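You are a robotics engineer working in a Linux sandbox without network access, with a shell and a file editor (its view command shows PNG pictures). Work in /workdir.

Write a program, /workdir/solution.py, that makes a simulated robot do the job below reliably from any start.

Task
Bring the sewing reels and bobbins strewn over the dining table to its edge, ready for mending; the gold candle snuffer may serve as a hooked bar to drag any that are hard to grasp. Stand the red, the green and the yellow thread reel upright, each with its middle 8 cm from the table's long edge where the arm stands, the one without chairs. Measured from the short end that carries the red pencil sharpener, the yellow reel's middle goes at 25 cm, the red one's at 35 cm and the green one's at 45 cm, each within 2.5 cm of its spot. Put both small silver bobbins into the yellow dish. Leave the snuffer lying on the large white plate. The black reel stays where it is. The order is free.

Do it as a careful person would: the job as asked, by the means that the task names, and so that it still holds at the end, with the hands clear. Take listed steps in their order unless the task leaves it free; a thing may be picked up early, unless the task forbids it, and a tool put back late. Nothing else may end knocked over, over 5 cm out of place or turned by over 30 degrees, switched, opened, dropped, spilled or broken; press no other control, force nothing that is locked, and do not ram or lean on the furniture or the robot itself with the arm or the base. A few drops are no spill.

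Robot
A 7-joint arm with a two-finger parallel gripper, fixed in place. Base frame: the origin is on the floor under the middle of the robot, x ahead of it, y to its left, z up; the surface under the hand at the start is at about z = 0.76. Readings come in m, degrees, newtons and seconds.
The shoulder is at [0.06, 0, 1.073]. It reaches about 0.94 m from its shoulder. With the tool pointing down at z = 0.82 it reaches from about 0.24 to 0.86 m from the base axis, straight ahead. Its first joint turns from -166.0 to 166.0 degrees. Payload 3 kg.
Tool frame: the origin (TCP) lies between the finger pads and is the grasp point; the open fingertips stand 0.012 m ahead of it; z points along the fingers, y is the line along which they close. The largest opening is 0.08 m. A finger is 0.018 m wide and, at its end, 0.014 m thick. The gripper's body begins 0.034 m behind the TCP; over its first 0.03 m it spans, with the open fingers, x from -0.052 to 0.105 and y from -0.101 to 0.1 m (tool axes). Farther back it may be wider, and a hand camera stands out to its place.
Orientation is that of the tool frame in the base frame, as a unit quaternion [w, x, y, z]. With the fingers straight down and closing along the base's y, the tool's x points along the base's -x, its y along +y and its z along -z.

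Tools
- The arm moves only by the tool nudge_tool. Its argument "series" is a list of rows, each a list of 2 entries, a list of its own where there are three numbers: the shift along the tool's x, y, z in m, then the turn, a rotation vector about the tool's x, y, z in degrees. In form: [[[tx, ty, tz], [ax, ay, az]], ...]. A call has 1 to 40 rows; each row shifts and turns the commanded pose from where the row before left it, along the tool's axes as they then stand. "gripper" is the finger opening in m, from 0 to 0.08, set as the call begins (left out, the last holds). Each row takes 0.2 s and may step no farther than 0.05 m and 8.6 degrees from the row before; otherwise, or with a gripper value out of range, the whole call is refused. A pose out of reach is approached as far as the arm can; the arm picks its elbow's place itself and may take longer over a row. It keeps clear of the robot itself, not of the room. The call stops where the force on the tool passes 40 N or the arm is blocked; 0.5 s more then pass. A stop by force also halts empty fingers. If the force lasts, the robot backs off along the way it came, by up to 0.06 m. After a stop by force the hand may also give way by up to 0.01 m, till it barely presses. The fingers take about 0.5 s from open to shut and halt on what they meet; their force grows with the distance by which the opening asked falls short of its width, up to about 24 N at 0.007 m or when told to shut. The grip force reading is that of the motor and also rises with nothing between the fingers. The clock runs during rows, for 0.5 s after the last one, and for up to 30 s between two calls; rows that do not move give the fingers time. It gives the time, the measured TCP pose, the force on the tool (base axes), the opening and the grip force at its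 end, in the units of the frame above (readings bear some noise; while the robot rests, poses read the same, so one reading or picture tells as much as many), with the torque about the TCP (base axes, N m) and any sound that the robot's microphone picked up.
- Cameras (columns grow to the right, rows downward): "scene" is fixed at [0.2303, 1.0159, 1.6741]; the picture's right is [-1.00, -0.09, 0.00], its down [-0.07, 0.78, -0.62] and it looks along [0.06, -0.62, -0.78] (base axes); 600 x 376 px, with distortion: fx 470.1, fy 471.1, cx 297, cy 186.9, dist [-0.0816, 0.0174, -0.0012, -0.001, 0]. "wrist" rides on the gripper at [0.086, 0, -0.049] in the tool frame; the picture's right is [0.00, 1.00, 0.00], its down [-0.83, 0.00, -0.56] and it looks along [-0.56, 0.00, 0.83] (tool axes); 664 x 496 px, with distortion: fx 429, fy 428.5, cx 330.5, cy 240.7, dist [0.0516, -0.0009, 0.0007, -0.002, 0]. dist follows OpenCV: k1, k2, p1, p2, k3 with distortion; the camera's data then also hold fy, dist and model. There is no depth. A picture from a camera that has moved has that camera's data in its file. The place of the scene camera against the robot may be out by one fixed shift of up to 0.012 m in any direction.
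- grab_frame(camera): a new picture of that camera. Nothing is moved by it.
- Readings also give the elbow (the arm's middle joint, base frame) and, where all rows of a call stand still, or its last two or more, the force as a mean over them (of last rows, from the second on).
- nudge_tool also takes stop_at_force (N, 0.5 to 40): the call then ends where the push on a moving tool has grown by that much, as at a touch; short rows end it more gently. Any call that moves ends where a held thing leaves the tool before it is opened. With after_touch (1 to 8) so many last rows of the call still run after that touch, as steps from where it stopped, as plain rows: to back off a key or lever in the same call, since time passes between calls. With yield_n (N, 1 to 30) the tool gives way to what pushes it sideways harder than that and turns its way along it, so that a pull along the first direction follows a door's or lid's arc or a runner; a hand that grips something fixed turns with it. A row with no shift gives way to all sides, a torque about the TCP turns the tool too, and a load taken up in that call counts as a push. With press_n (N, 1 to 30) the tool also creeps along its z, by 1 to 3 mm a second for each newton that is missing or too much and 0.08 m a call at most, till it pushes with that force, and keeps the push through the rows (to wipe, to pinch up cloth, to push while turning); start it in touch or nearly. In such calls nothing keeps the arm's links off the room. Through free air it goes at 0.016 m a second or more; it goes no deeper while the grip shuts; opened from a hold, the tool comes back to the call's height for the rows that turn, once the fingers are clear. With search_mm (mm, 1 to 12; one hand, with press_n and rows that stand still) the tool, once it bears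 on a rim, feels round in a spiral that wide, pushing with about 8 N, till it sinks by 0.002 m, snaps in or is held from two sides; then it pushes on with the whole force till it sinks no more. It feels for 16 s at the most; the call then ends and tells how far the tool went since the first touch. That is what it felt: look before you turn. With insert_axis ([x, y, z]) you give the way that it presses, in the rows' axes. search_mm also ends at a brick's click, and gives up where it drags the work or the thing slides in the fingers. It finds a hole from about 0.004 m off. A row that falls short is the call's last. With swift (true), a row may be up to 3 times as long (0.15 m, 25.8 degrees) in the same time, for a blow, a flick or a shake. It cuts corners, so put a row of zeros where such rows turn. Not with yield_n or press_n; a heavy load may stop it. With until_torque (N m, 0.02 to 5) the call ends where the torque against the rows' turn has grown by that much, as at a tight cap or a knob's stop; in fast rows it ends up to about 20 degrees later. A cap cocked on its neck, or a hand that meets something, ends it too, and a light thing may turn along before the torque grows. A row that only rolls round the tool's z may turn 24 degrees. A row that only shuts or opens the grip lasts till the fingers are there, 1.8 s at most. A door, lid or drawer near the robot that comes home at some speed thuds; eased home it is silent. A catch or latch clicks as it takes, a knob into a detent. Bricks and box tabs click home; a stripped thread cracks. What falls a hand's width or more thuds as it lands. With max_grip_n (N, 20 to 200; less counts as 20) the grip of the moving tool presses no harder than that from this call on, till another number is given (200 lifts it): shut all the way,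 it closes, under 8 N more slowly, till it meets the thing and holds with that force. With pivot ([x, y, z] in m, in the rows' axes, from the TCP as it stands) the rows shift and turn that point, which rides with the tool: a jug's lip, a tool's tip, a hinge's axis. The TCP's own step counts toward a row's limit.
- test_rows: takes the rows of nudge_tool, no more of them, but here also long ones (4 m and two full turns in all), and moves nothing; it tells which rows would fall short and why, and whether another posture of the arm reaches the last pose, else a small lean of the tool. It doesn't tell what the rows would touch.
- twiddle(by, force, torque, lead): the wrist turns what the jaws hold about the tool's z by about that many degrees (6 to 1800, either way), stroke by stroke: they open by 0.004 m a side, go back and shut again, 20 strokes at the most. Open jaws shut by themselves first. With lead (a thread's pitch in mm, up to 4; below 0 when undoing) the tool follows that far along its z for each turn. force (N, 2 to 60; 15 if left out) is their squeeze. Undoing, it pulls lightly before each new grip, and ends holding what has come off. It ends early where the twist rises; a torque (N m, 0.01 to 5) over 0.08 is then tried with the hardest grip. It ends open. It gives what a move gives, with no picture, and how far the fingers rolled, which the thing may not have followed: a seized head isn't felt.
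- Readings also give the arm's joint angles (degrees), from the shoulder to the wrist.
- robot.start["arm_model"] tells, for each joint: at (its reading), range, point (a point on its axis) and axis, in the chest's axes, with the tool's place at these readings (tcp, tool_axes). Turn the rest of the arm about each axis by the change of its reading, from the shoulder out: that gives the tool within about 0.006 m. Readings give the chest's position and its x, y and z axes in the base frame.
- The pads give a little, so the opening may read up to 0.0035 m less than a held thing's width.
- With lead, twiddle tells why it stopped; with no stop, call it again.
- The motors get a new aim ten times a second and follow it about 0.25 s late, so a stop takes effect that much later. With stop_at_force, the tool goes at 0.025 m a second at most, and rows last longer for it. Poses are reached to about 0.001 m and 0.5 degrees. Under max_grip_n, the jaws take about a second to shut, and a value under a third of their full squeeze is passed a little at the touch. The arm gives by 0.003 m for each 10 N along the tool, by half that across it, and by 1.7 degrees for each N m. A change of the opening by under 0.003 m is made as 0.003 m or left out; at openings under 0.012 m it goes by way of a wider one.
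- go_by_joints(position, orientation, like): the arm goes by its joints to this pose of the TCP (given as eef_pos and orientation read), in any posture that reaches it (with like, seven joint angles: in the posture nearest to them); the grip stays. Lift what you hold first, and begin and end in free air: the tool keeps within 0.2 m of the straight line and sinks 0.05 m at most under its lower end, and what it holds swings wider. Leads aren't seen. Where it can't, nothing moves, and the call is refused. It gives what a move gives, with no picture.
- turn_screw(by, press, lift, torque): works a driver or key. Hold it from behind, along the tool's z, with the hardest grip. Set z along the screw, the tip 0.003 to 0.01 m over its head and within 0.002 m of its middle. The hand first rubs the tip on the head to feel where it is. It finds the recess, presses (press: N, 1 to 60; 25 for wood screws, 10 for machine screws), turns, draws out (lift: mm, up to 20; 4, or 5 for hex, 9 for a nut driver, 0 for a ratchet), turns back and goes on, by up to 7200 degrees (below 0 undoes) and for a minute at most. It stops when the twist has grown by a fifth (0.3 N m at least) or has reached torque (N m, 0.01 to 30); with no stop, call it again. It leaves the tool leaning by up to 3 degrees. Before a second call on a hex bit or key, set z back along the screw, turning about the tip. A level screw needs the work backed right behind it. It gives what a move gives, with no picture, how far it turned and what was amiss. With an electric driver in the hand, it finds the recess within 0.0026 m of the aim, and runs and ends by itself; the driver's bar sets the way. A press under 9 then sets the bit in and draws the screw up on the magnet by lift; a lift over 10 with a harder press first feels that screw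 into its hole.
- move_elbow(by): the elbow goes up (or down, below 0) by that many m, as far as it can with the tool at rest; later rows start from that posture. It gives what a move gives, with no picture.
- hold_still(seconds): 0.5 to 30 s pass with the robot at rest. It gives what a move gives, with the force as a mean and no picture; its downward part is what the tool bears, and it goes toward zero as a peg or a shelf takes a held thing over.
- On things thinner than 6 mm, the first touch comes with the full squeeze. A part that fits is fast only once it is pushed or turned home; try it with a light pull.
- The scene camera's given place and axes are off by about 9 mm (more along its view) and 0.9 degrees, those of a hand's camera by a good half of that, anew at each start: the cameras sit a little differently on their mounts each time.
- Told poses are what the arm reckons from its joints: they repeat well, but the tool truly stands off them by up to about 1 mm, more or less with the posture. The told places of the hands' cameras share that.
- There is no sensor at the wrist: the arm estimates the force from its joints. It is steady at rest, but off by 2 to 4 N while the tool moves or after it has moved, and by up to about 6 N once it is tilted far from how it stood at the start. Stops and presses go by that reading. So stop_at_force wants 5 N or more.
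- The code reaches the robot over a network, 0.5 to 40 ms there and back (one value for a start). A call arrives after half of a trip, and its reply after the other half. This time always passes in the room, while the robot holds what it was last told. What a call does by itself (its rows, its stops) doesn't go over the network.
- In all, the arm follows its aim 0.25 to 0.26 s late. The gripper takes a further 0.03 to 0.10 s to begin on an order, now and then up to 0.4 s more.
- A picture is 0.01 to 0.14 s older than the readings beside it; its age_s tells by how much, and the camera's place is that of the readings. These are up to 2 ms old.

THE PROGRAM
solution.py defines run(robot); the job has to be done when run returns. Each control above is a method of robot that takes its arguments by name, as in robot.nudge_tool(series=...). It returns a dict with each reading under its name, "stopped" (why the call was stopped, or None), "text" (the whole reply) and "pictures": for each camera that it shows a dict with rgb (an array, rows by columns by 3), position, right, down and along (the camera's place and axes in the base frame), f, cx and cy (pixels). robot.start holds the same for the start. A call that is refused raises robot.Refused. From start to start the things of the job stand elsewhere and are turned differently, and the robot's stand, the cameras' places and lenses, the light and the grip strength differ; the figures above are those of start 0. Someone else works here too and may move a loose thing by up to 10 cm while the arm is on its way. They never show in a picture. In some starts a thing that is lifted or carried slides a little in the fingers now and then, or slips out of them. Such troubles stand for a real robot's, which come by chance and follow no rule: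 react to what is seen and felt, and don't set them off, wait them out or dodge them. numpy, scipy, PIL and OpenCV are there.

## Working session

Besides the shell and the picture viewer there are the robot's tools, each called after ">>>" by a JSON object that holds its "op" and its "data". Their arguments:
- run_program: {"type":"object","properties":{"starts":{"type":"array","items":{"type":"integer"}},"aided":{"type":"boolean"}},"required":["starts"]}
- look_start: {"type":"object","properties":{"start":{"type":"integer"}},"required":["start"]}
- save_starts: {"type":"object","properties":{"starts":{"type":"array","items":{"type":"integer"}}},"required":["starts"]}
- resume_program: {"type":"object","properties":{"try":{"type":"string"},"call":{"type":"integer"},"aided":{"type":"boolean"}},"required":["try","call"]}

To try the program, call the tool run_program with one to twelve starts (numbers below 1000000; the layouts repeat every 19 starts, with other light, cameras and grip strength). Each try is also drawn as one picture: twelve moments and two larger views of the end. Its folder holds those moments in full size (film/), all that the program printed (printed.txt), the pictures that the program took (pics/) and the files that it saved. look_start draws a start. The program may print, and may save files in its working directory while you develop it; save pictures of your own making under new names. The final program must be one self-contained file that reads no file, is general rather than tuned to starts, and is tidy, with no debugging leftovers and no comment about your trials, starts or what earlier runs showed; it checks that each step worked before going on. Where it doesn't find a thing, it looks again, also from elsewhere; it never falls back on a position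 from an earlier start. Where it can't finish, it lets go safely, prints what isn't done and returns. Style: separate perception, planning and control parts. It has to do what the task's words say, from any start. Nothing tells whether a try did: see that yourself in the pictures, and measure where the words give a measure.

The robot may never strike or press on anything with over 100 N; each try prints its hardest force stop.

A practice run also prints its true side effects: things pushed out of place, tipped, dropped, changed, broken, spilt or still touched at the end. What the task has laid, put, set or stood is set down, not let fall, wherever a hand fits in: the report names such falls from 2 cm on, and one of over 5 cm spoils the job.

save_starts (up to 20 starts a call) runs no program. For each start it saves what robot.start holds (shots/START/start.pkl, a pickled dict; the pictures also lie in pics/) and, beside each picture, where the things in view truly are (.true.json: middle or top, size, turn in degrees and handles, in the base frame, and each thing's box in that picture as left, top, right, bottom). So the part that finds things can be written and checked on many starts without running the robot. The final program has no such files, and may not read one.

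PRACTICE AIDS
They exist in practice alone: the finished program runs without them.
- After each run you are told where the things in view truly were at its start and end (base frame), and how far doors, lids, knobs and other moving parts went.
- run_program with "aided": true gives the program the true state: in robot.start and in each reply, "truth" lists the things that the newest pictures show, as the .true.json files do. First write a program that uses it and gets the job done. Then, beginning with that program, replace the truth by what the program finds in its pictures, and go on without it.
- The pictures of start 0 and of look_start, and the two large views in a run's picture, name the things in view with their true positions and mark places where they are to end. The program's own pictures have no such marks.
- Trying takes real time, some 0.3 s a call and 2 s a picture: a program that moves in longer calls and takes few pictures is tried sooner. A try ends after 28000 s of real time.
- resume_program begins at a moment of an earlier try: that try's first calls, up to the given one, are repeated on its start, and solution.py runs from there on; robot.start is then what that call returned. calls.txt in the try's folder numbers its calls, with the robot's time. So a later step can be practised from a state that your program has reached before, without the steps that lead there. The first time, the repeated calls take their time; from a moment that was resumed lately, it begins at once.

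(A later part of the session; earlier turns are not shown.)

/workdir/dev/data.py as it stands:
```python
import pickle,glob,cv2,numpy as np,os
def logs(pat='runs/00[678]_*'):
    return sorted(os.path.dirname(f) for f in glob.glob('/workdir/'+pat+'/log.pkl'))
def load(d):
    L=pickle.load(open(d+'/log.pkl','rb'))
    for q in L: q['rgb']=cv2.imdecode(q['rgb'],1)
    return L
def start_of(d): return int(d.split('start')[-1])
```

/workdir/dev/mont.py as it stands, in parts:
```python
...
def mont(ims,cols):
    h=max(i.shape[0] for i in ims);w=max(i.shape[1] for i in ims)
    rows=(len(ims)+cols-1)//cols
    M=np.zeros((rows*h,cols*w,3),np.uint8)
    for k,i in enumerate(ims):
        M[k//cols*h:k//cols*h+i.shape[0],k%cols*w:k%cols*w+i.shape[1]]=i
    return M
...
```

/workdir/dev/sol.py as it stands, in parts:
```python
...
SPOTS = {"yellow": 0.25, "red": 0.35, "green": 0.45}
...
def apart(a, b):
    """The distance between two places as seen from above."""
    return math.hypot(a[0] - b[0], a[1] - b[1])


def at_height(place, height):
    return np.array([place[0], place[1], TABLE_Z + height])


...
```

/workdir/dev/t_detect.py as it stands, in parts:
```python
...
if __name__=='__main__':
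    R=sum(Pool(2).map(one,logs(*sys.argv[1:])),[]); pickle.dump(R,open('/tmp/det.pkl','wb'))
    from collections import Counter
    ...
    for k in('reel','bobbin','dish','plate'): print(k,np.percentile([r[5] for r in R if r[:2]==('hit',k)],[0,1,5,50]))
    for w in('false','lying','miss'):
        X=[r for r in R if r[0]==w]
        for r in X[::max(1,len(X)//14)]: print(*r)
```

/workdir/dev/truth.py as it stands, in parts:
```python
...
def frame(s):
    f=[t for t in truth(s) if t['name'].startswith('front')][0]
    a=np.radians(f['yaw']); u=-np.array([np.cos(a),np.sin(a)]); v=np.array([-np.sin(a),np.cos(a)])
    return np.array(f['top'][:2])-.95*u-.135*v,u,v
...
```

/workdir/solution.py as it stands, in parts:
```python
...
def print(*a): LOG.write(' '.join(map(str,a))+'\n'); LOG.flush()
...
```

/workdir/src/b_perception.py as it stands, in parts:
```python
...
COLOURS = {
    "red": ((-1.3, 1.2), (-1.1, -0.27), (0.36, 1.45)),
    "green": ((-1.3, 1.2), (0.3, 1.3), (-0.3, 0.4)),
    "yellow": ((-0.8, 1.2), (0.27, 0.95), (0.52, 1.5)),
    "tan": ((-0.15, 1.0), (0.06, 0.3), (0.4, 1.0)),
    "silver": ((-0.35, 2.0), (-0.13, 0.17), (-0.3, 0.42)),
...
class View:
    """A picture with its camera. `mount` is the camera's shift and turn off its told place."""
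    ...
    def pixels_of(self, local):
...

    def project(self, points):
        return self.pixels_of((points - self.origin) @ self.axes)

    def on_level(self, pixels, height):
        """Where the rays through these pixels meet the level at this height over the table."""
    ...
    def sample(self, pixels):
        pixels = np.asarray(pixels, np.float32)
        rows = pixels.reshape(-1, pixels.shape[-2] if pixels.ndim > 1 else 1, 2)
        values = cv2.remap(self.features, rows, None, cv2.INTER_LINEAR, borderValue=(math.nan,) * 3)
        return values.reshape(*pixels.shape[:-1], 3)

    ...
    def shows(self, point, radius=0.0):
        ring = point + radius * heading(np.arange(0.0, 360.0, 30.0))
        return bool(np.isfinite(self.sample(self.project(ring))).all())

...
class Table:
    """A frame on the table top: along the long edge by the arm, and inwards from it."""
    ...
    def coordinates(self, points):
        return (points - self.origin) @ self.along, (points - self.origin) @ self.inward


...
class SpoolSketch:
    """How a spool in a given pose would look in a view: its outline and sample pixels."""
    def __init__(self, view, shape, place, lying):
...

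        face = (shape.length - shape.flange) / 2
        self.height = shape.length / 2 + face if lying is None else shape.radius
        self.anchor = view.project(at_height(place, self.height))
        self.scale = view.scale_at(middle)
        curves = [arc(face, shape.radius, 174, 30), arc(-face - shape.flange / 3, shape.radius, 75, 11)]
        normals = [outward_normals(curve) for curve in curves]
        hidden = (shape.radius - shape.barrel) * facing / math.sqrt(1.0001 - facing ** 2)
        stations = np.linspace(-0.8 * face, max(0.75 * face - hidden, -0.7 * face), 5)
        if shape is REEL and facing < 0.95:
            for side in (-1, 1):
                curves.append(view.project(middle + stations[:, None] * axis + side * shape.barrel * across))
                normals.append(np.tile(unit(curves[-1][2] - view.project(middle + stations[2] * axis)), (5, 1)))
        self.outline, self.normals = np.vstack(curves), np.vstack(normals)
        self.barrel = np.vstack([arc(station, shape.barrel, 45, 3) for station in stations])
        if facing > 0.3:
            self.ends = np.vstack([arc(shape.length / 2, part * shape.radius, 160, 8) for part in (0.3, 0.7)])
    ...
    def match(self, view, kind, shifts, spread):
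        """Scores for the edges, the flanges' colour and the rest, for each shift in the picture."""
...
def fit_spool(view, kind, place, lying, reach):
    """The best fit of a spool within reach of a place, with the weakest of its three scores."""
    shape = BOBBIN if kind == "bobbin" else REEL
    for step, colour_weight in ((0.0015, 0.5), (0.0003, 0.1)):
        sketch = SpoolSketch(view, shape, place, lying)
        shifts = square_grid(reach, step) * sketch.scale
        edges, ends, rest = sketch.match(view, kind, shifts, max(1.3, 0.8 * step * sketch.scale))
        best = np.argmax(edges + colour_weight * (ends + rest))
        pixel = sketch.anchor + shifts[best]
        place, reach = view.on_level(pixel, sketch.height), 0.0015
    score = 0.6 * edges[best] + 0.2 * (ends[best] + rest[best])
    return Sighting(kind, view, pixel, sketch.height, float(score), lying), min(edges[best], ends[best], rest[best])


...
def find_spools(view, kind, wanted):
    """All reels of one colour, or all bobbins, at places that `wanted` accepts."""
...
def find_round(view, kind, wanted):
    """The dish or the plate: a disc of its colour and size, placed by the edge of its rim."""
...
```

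View /workdir/dev/m.png

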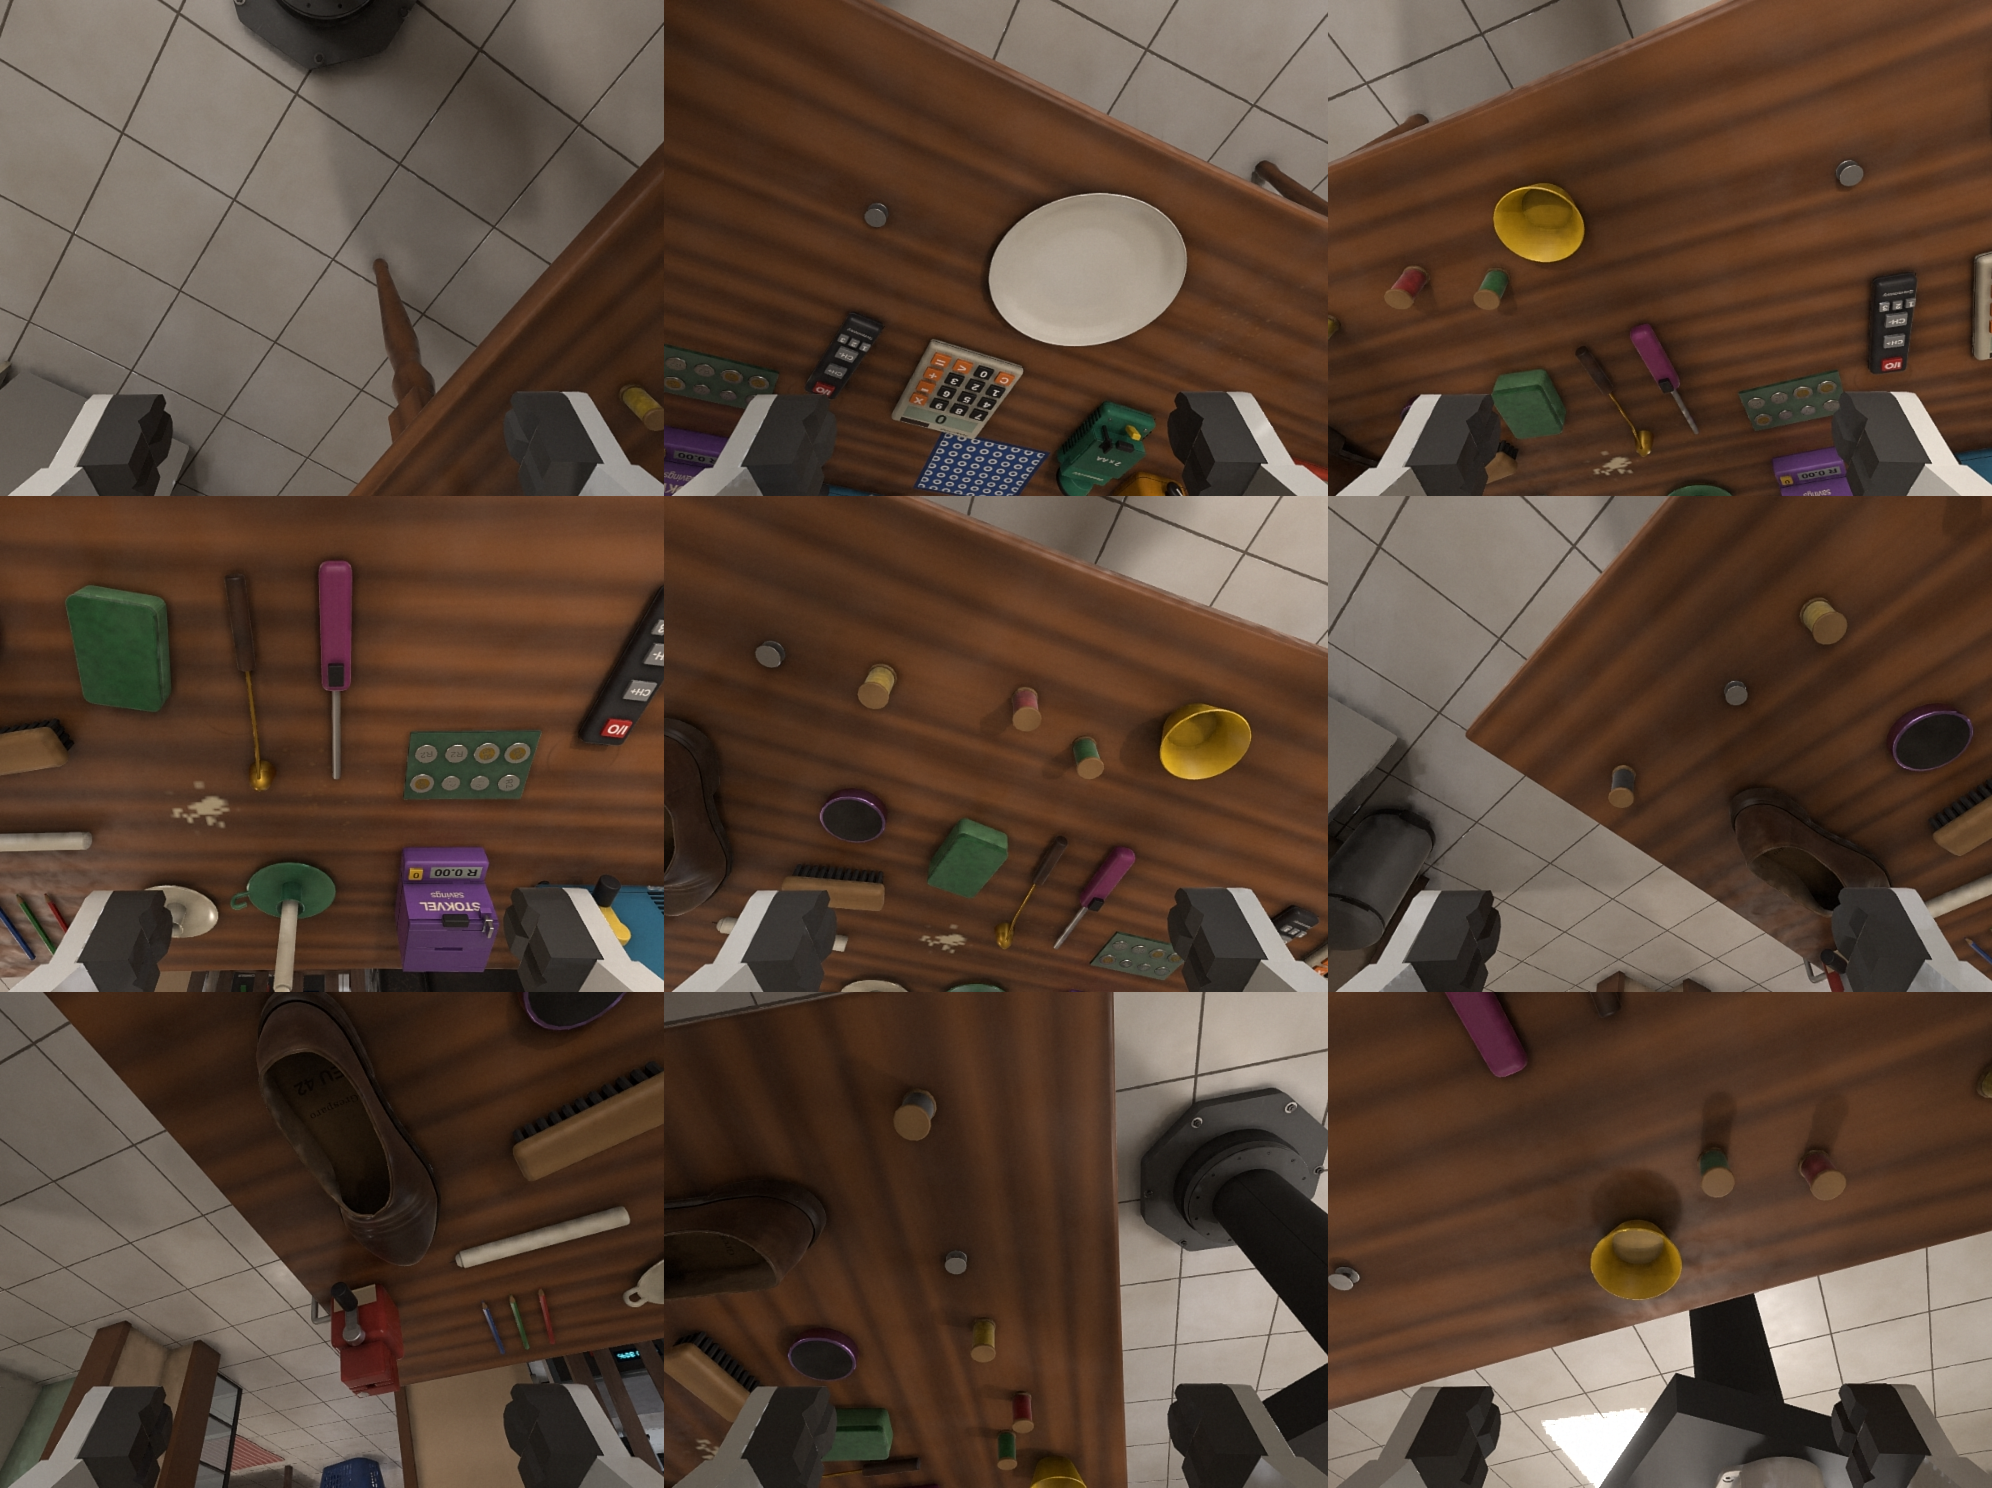

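```bash
cd /workdir && cat > dev/t_over.py <<'E'
import sys; sys.path.insert(0,'/workdir/dev')
from data import *; from mont import mont; from sol import *
R=pickle.load(open('/tmp/det.pkl','rb'))
what,kind=sys.argv[1:3]
X=[r for r in R if r[:2]==(what,kind)]; X=X[::max(1,len(X)//24)][:24]
ims=[];cache={}
for r in X:
    d=[x for x in logs() if x.endswith(r[2])][0]
    if d not in cache: cache={d:load(d)}
    q=cache[d][r[3]]; V=View(q,None,q['gap']); px=r[7]
    im=q['rgb'][:,:,::-1].copy()
    if what=='false': c=V.on_level(px,.01)
    else: c=V.on_level(px,.02 if kind=='reel' else .006)
    best=None
    for k in (['red','green','yellow'] if kind=='reel' else [kind]):
        s,w=fit_spool(V,k,c,None,.012)
        if best is None or s.score>best[0].score: best=(s,w)
    s=best[0]; sk=SpoolSketch(V,BOBBIN if kind=='bobbin' else REEL,s.place,None)
    e=[round(float(x[0]),2) for x in sk.match(V,s.kind,np.zeros((1,2)),1.3)]
    h=int(.04*sk.scale); Z=120/h
    M=np.array([[Z,0,120-Z*px[0]],[0,Z,120-Z*px[1]]]); c=cv2.warpAffine(im,M,(240,240),flags=cv2.INTER_CUBIC)
    c=np.clip(c*1.5,0,255).astype(np.uint8)
    for P,col in((sk.outline,(255,255,255)),(sk.barrel,(255,0,0)),(sk.ends,(0,0,255))):
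        for p in P: cv2.circle(c,tuple((M@[*p,1]).round().astype(int)),1,col,-1)
    cv2.putText(c,f'{r[2][-7:]} {r[3]} {s.kind}',(2,12),0,.45,(0,255,255)); cv2.putText(c,f'{e} {r[6]}',(2,232),0,.45,(0,255,255))
    ims.append(c)
cv2.imwrite('dev/m.png',mont(ims,6))
E
ls /tmp/det.pkl && python3 dev/t_over.py miss reel
```

```text
/tmp/det.pkl
```

View /workdir/dev/m.png

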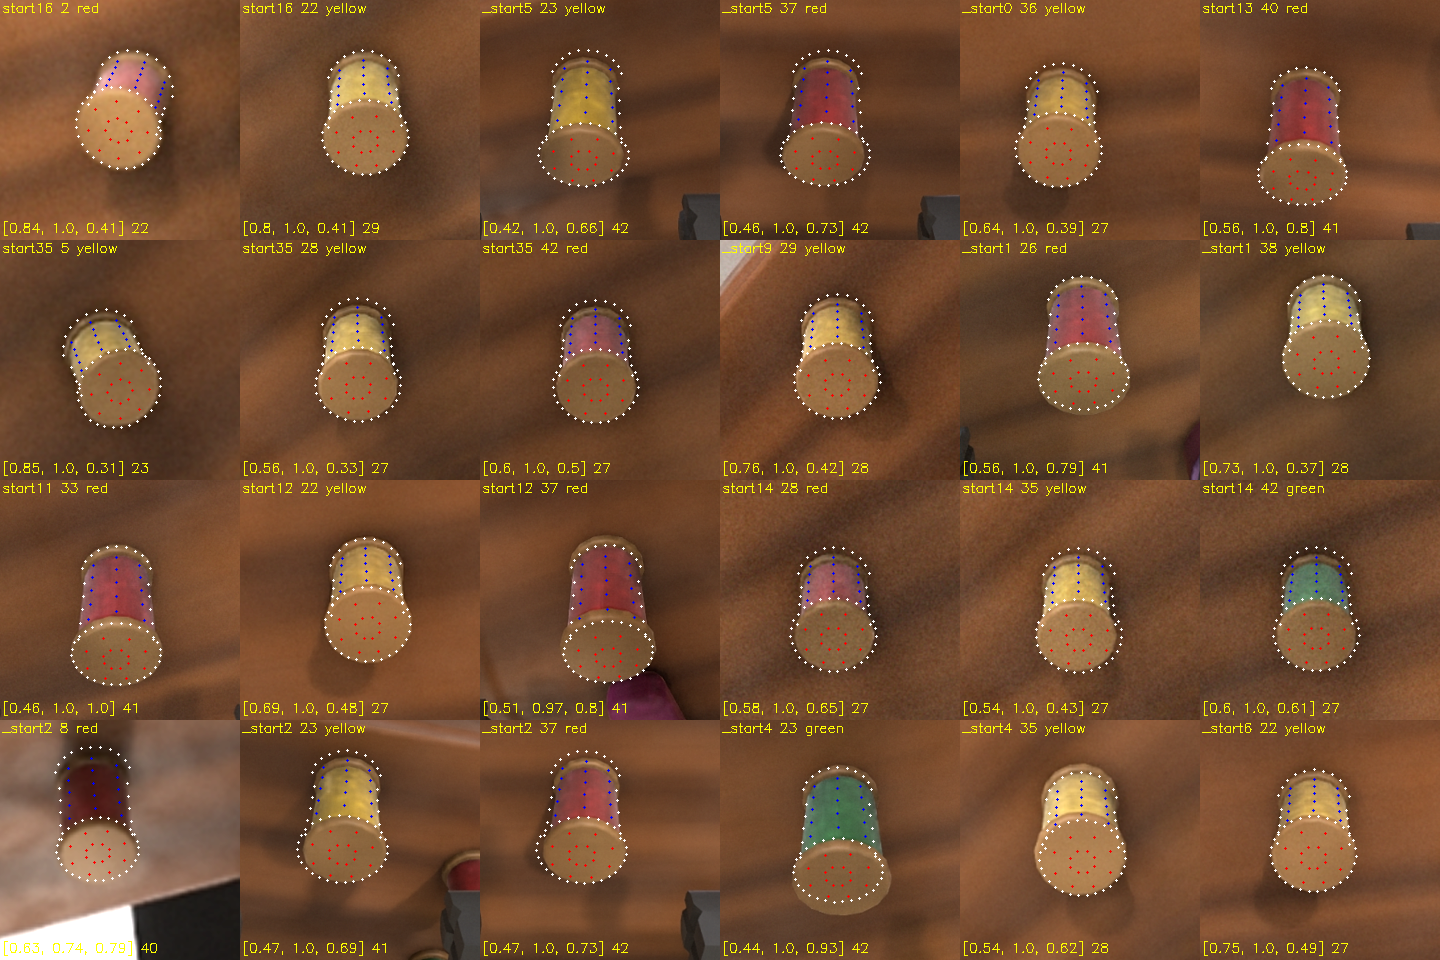

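```bash
cd /workdir && python3 - <<'E'
import re
s=open('src/b_perception.py').read()
s=s.replace("stations = np.linspace(-0.8 * face, max(0.75 * face - hidden, -0.7 * face), 5)","stations = np.linspace(-0.7 * face, max(0.7 * face - hidden, -0.6 * face), 5)")
s+='''
def calibrate_mount(sightings):
    """The hand camera's shift and turn on its mount that makes the sightings of each thing agree."""
    groups = []
    for sighting in sightings:
        same = [group for group in groups if group[0].kind == sighting.kind
                and apart(group[0].place, sighting.place) < 0.025]
        if same:
            same[0].append(sighting)
        else:
            groups.append([sighting])
    groups = [group for group in groups if len(group) > 1]
    usual_error = np.array([0.004] * 3 + [0.007] * 3)

    def misfits(values):
        mount, places = values[:6] * usual_error, values[6:].reshape(-1, 2) / 100
        pixels = [sighting.view.project(at_height(place, sighting.height), mount) - sighting.pixel
                  for place, group in zip(places, groups) for sighting in group]
        return np.concatenate([values[:6] / 2, *pixels])

    start = np.concatenate([np.zeros(6), *(100 * group[0].place[:2] for group in groups)])
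    rough = least_squares(misfits, start, loss="soft_l1", f_scale=2.0)
    return least_squares(misfits, rough.x, loss="cauchy").x[:6] * usual_error
'''
s=s.replace('''    def project(self, points):
        return self.pixels_of((points - self.origin) @ self.axes)
''','''    def project(self, points, mount=None):
        mount = self.mount if mount is None else mount
        told = (points - self.told_origin) @ self.told_axes
        return self.pixels_of((told - mount[:3]) @ cv2.Rodrigues(mount[3:])[0])
''')
open('src/b_perception.py','w').write(s)
E
cat > dev/build.sh <<'E'
#!/bin/bash
# build.sh [-s] [extra]: joins src/*.py into dev/sol.py; with -s also into solution.py, with an optional development tail
cd /workdir; cat src/*.py > dev/sol.py
if [ "$1" = "-s" ]; then shift; cat src/*.py "$@" > solution.py; fi
E
dev/build.sh
cat > dev/t_cal.py <<'E'
import sys,time; sys.path.insert(0,'/workdir/dev')
from data import *; from truth import frame; from sol import *
np.set_printoptions(suppress=True,precision=2,linewidth=200)
from multiprocessing import Pool
cv2.setNumThreads(1)
NM={'reel of thread':'reel','bobbin':'bobbin','sweet dish':'dish','side plate':'plate'}
def sight(V,T):
    def wanted(p):
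        a,b=T.coordinates(p); return (a>0)&(b>0)&(b<.5)&(np.linalg.norm(p-V.origin,axis=-1)<.65)
    return [s for k in('red','green','yellow','bobbin') for s in find_spools(V,k,wanted) if s.lying is None]+[s for k in('dish','plate') for s in find_round(V,k,wanted)]
def one(d):
    L=load(d); c0,u,v=frame(start_of(d)); T=Table(np.array([*c0,.76]),np.array([*u,0]),np.array([*v,0]))
    S=[];P=[]
    for q in L:
        tag=q['tag'].split()[0]
        if tag not in('survey','hover','near','placed','over','final'): continue
        V=View(q,None,q['gap']); ss=sight(V,T)
        if tag=='survey': S+=ss
        for s in ss:
            for t in q['truth']:
                if NM.get(t['name'])==(s.kind if s.kind not in SPOTS else 'reel') and apart(s.place,t['centre'])<.02: P.append((s,np.array(t['centre']),tag))
    t0=time.time(); m=calibrate_mount(S); dt=time.time()-t0
    f=lambda x:np.concatenate([s.view.project(at_height(c,s.height),x)-s.pixel for s,c,_ in P])
    r=least_squares(f,np.zeros(6),loss='soft_l1',x_scale=.005); mt=r.x
    def err(m,tags):
        e=[]
        for s,c,tag in P:
            if tag in tags: s.view.mount=m; e.append(1000*apart(s.place,c))
        return np.percentile(e,[50,95])
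    print(d[-7:],len(S),round(dt,1),'true',mt*1000,'diff',(m-mt)*1000,'close',err(m,('hover','near')),err(mt,('hover','near')),'far',err(m,('survey',)),flush=True)
    return d,(m,mt)
if __name__=='__main__':
    pickle.dump(dict(Pool(2).map(one,logs(*sys.argv[1:]))),open('/tmp/mount.pkl','wb'))
E
time python3 dev/t_cal.py
```

```text
start16 20 0.6 true [-0.35  3.23 -0.37  0.47 -4.35 -1.75] diff [ 1.62 -0.92 -0.32 -1.28 -2.78 -0.94] close [1.39 2.34] [0.5  1.86] far [1.06 2.19]
start13 23 0.4 true [ 4.79 -6.22 -5.72 -9.26  6.5  -0.72] diff [ 0.26 -0.29  0.   -0.19 -0.59  0.26] close [0.32 1.03] [0.34 0.72] far [0.6  3.18]
_start5 23 0.5 true [ 5.   -1.43 -7.95 -9.38  3.65  0.97] diff [ 0.96  0.09  0.5  -0.45 -1.96  0.01] close [0.84 1.37] [0.59 0.82] far [0.86 2.29]
start35 23 0.4 true [  0.55   1.45 -11.52   2.48   3.92  -0.23] diff [ 0.16 -0.88  0.72 -2.3  -1.16  0.49] close [0.64 1.81] [0.66 1.3 ] far [1.31 2.7 ]
_start0 25 0.5 true [ 6.06  0.91 -7.2   8.28  3.54  1.44] diff [-1.74 -1.04  0.15 -1.8   3.62  0.14] close [1.51 2.15] [0.83 2.05] far [0.83 2.27]
_start9 16 0.2 true [ 1.33  1.45 -4.54 -5.39  0.2   8.16] diff [-2.52  1.47 -0.72  3.02  4.9   2.77] close [2.34 2.78] [0.6 0.9] far [1.22 1.72]
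_start1 23 0.3 true [-0.33  6.8   8.79 -4.96 -6.39  1.59] diff [-0.2  -0.04 -0.11 -0.07 -0.16  0.44] close [0.62 1.07] [0.59 1.04] far [0.92 2.3 ]
start10 25 0.4 true [ -1.8   -4.16  -1.57  -5.61  -2.94 -10.86] diff [ 0.12 -0.18 -0.42  0.57 -1.49 -0.37] close [0.66 0.95] [0.74 1.11] far [1.34 4.19]
start12 27 0.4 true [ -0.41   0.6    6.03   2.39 -12.52   5.37] diff [ 0.19  0.27 -0.41  0.82 -0.19  1.14] close [0.44 2.29] [0.49 1.93] far [0.89 3.06]
start11 21 0.2 true [ 0.95 -1.83  0.82  7.32  2.46 -2.46] diff [-0.94 -0.64  0.26 -1.15  2.22  0.88] close [0.89 1.07] [0.41 1.18] far [0.87 1.53]
start14 26 0.5 true [  1.37  -2.96 -15.05  -6.22   2.53   7.85] diff [-0.78  0.87  0.28  0.99  1.19 -0.26] close [0.99 1.35] [0.46 0.86] far [0.94 2.71]
_start2 27 0.8 true [ 4.66  7.58 -1.22 -4.22  7.73 -7.85] diff [-0.11 -1.35  1.11 -1.24  0.83  1.38] close [1.09 2.53] [0.61 1.57] far [1.28 2.27]
start17 27 0.3 true [ 3.98 -1.    0.43 -8.38 -1.84  5.75] diff [ 0.33  0.55  0.48  1.39 -0.71 -0.48] close [0.83 1.53] [0.51 1.09] far [0.7  2.04]
_start6 29 0.3 true [ 2.56  4.05  1.26 -1.59 -0.53 -2.62] diff [-0.24 -0.35  0.25 -0.3   1.12  1.18] close [0.58 0.89] [0.64 1.16] far [0.82 2.11]
_start3 24 0.4 true [ 0.23 -1.38 -2.52 -0.54 -4.39  7.85] diff [ 0.6  -0.69 -0.25 -0.69 -1.39 -0.86] close [0.71 1.13] [0.38 0.91] far [0.76 1.78]
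_start7 22 0.4 true [ 1.45  3.95 12.84 -9.77  0.07  2.61] diff [-0.46 -0.08  0.25 -0.4   0.55  0.76] close [0.69 1.02] [0.5  1.15] far [0.65 2.81]
_start4 22 0.3 true [ 0.62  3.32 14.72  1.09 -5.54 -1.06] diff [-1.16 -0.1  -0.71  1.12  3.43  1.86] close [1.55 4.28] [0.96 3.63] far [1.67 2.62]
_start8 23 0.3 true [ 2.58 -2.78 -1.67 -6.04  7.54  0.5 ] diff [-1.05  1.57 -0.07  4.09  2.14  0.6 ] close [1.75 2.32] [0.56 0.86] far [0.95 1.8 ]
real	3m15.317s
user	5m55.101s
sys	0m14.430s
```

```bash
cd /workdir && sed -i 's/usual_error = np.array(\[0.004\] \* 3 + \[0.007\] \* 3)/usual_error = np.array([0.003, 0.004, 0.008, 0.006, 0.006, 0.006])/' src/b_perception.py && dev/build.sh && cat > dev/t_col.py <<'E'
import sys,time; sys.path.insert(0,'/workdir/dev')
from data import *; from truth import frame; from sol import *
np.set_printoptions(suppress=True,precision=2,linewidth=200)
from multiprocessing import Pool
cv2.setNumThreads(1)
M=pickle.load(open('/tmp/mount.pkl','rb'))
def one(d):
    L=load(d); c0,u,v=frame(start_of(d)); out=[]
    for q in L:
        tag=q['tag'].split()[0]
        if tag not in('survey','hover','near','placed','final'): continue
        V=View(q,M[d][1],q['gap'])
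        for t in q['truth']:
            if t['name']!='reel of thread': continue
            c=np.array(t['centre']); e=V.origin-c; ang=np.degrees(np.arctan2(np.hypot(*e[:2]),e[2]))
            if ang<18 or np.linalg.norm(e)>.6 or not V.shows(c,.025): continue
            sk=SpoolSketch(V,REEL,c,None); out.append(((c[:2]-c0)@u<.1,V.sample(sk.barrel),V.sample(sk.ends),ang))
    return out
R=sum(Pool(2).map(one,logs()),[])
import collections
G=collections.defaultdict(list)
for blk,b,e,ang in R:
    m=np.nanmedian(b,0); k='black' if blk else 'red' if m[1]<0 else 'green' if m[2]<.33 and m[1]>.35 else 'yellow'
    G[k].append(m); G['tan'].append(np.nanmedian(e,0))
im=np.zeros((700,700,3),np.uint8)
for k,v in G.items():
    v=np.array(v); print(k,len(v),np.nanpercentile(v,[0.5,5,50,95,99.5],axis=0).T)
    for m in v:
        if np.isfinite(m).all(): cv2.circle(im,(int(300+300*m[1]),int(600-350*m[2])),2,{'black':(128,128,128),'red':(0,0,255),'green':(0,255,0),'yellow':(0,255,255),'tan':(255,150,100)}[k],-1)
for t in np.arange(-1,1.5,.2): cv2.putText(im,'%.1f'%t,(int(290+300*t),690),0,.4,(255,255,255)); cv2.putText(im,'%.1f'%t,(0,int(604-350*t)),0,.4,(255,255,255))
cv2.imwrite('dev/m.png',im)
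E
python3 dev/t_col.py
```

```text
red 160 [[-0.61 -0.53  0.08  0.37  0.45]
 [-0.73 -0.67 -0.44 -0.35 -0.26]
 [ 0.41  0.44  0.62  0.94  1.06]]
tan 498 [[0.11 0.2  0.35 0.5  0.61]
 [0.08 0.13 0.16 0.17 0.17]
 [0.56 0.67 0.73 0.76 0.79]]
green 136 [[-0.58 -0.51  0.01  0.27  0.36]
 [ 0.35  0.36  0.49  0.69  0.8 ]
 [ 0.01  0.02  0.09  0.27  0.31]]
yellow 159 [[-0.55 -0.19  0.46  0.65  0.71]
 [ 0.24  0.26  0.36  0.6   0.68]
 [ 0.03  0.12  0.74  1.13  1.24]]
black 43 [[-0.65 -0.44 -0.19 -0.07 -0.01]
 [-0.05 -0.02  0.    0.03  0.04]
 [ 0.03  0.08  0.15  0.25  0.28]]
```

View /workdir/dev/m.png

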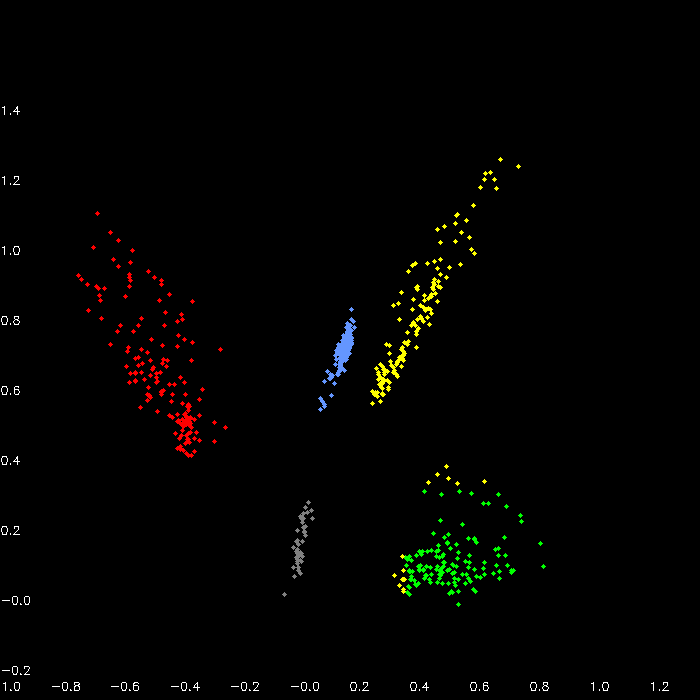

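```bash
cd /workdir && python3 - <<'E'
s=open('src/b_perception.py').read()
s=s.replace('''    "red": ((-1.3, 1.2), (-1.1, -0.27), (0.36, 1.45)),
    "green": ((-1.3, 1.2), (0.3, 1.3), (-0.3, 0.4)),
    "yellow": ((-0.8, 1.2), (0.27, 0.95), (0.52, 1.5)),
    "tan": ((-0.15, 1.0), (0.06, 0.3), (0.4, 1.0)),''','''    "red": ((-1.3, 1.2), (-1.0, -0.21), (0.3, 1.4)),
    "green": ((-1.3, 1.2), (0.22, 1.3), (-0.3, 0.45)),
    "yellow": ((-0.8, 1.2), (0.205, 0.95), (0.48, 1.5)),
    "tan": ((-0.15, 1.0), (0.05, 0.25), (0.4, 1.0)),''')
s=s.replace("max(1.3, 0.8 * step * sketch.scale))","max(1.3, (0.0003 + 0.6 * step) * sketch.scale))")
open('src/b_perception.py','w').write(s)
s=open('dev/t_detect.py').read()
s=s.replace("V=View(q,None,q['gap'])","V=View(q,MO[d][0],q['gap'])").replace("def one(d):","MO=pickle.load(open('/tmp/mount.pkl','rb'))\ndef one(d):")
s=s.replace("    for w in('false'","    for k in('red','green','yellow','bobbin','dish','plate'): print('false',k,sorted((r[5] for r in R if r[:2]==('false',k) and r[6] is None),reverse=True)[:12],sorted((r[5] for r in R if r[:2]==('false',k) and r[6] is not None),reverse=True)[:12])\n    for w in('false'")
s=s.replace("for r in X[::max(1,len(X)//14)]","for r in sorted(X,key=lambda r:-r[5])[:14]")
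open('dev/t_detect.py','w').write(s)
s=open('dev/t_over.py').read()
s=s.replace("V=View(q,None,q['gap'])","V=View(q,pickle.load(open('/tmp/mount.pkl','rb'))[d][0],q['gap'])").replace("X=X[::max(1,len(X)//24)][:24]","X=sorted(X,key=lambda r:-r[5] if what=='false' else r[5])[:18]")
open('dev/t_over.py','w').write(s)
E
dev/build.sh; time python3 dev/t_detect.py
```

```text
[(('false', 'bobbin'), 144), (('false', 'dish'), 3), (('hit', 'bobbin'), 219), (('hit', 'dish'), 176), (('hit', 'plate'), 57), (('hit', 'reel'), 543), (('miss', 'bobbin'), 1), (('miss', 'reel'), 1), (('steep', 'reel'), 2)] [0.582 1.462 3.827]
reel [0.7  0.72 0.76 0.86]
bobbin [0.7  0.77 0.88 0.94]
dish [0.62  0.627 0.67  0.99 ]
plate [0.62  0.642 0.702 0.98 ]
false red [] []
false green [] []
false yellow [] []
false bobbin [0.8, 0.79, 0.78, 0.78, 0.78, 0.78, 0.77, 0.77, 0.77, 0.77, 0.77, 0.77] [0.83, 0.83, 0.83, 0.83, 0.81, 0.81, 0.8, 0.8, 0.8, 0.8, 0.79, 0.79]
false dish [0.69, 0.67, 0.66] []
false plate [] []
false bobbin 07_start35 6 survey 0.83 116.0 [500. 292.] [0.201 0.725]
false bobbin 08_start10 6 survey 0.83 76.0 [507. 295.] [0.203 0.723]
false bobbin 008_start2 51 placed snuffer 0.83 6.0 [429.  23.] [ 0.947 -0.001]
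false bobbin 008_start6 6 survey 0.83 114.0 [512. 289.] [0.208 0.728]
false bobbin 08_start10 9 survey 0.81 6.0 [281.  27.] [0.912 0.001]
false bobbin 008_start4 6 survey 0.81 110.0 [504. 306.] [0.205 0.722]
false bobbin 06_start16 36 hover reel 0.8 44.0 [636. 349.] [ 0.824 -0.002]
false bobbin 07_start13 6 survey 0.8 108.0 [490. 308.] [0.206 0.725]
false bobbin 008_start1 6 survey 0.8 114.0 [500. 310.] [0.203 0.724]
false bobbin 008_start6 5 survey 0.8 None [290. 277.] [0.084 0.158]
false bobbin 008_start8 6 survey 0.8 120.0 [496. 309.] [0.207 0.729]
false bobbin 007_start9 4 survey 0.79 18.0 [211. 391.] [0.647 0.461]
false bobbin 008_start2 5 survey 0.79 None [280. 267.] [0.084 0.15 ]
false bobbin 008_start7 6 survey 0.79 114.0 [491. 313.] [0.204 0.726]
miss reel 008_start7 7 survey 0.65 63 [424. 466.]
miss bobbin 008_start1 8 survey 0.49 49 [220. 343.]
real	3m51.767s
user	7m13.810s
sys	0m15.736s
```

```bash
cd /workdir && sed -i "s/X=\[r for r in R if r\[:2\]==(what,kind)\]/X=[r for r in R if r[:2]==(what,kind) and (what!='false' or r[6] is None)]/" dev/t_over.py && python3 dev/t_over.py false bobbin && cp dev/m.png /tmp/a.png && python3 dev/t_over.py hit bobbin && python3 -c "
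import cv2,numpy as np
a=cv2.imread('/tmp/a.png');b=cv2.imread('dev/m.png');cv2.imwrite('dev/m.png',np.vstack([a[:480],b[:480]]))"
```

```text
(no output)
```

View /workdir/dev/m.png

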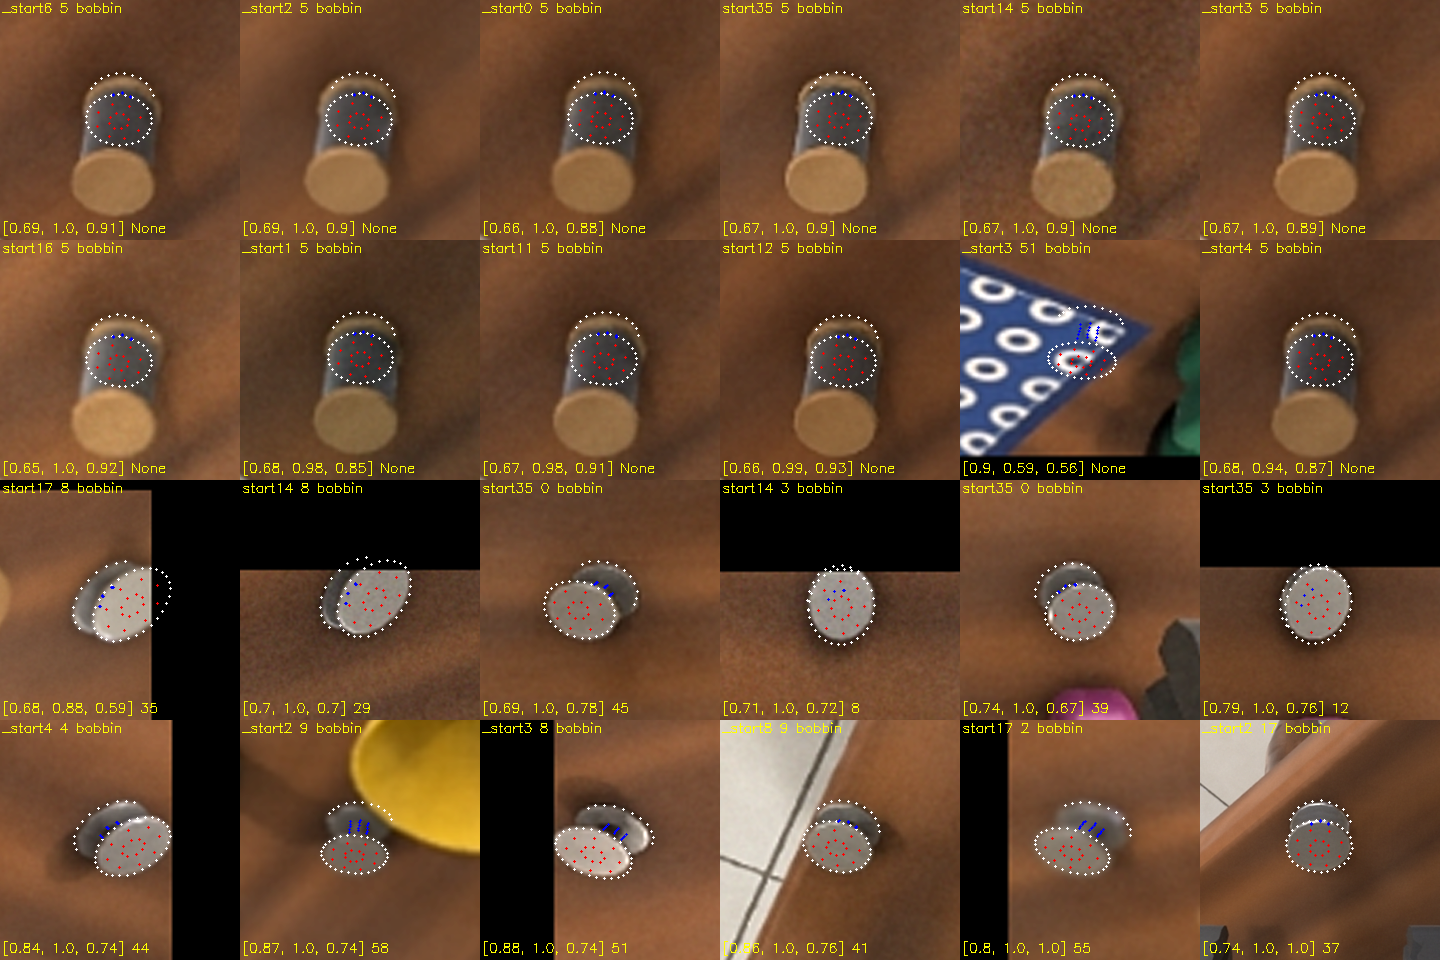

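```bash
cd /workdir && python3 - <<'E'
import sys; sys.path.insert(0,'dev')
from data import *; from mont import mont
ims=[]
for d,tags in [('runs/008_start3',['snuffer view','hover snuffer','near snuffer','held snuffer','placed snuffer']),('runs/007_start35',['snuffer view','hover snuffer','near snuffer']),('runs/008_start17',['after loss'])]:
    L=load(d)
    for t in tags: ims.append([q for q in L if q['tag']==t][0]['rgb'][:,:,::-1])
cv2.imwrite('dev/m.png',cv2.resize(mont(ims,3),None,fx=.8,fy=.8,interpolation=cv2.INTER_AREA))
print([t for t in L[-3]['truth'] if 'snuffer' in t['name']])
E
```

```text
[{'name': 'candle snuffer', 'centre': [0.094, 0.748, 0.791], 'size': [0.22, 0.03, 0.029], 'yaw': 90.0, 'tilt': 2, 'foot_top_z': [0.773, 0.809]}]
```

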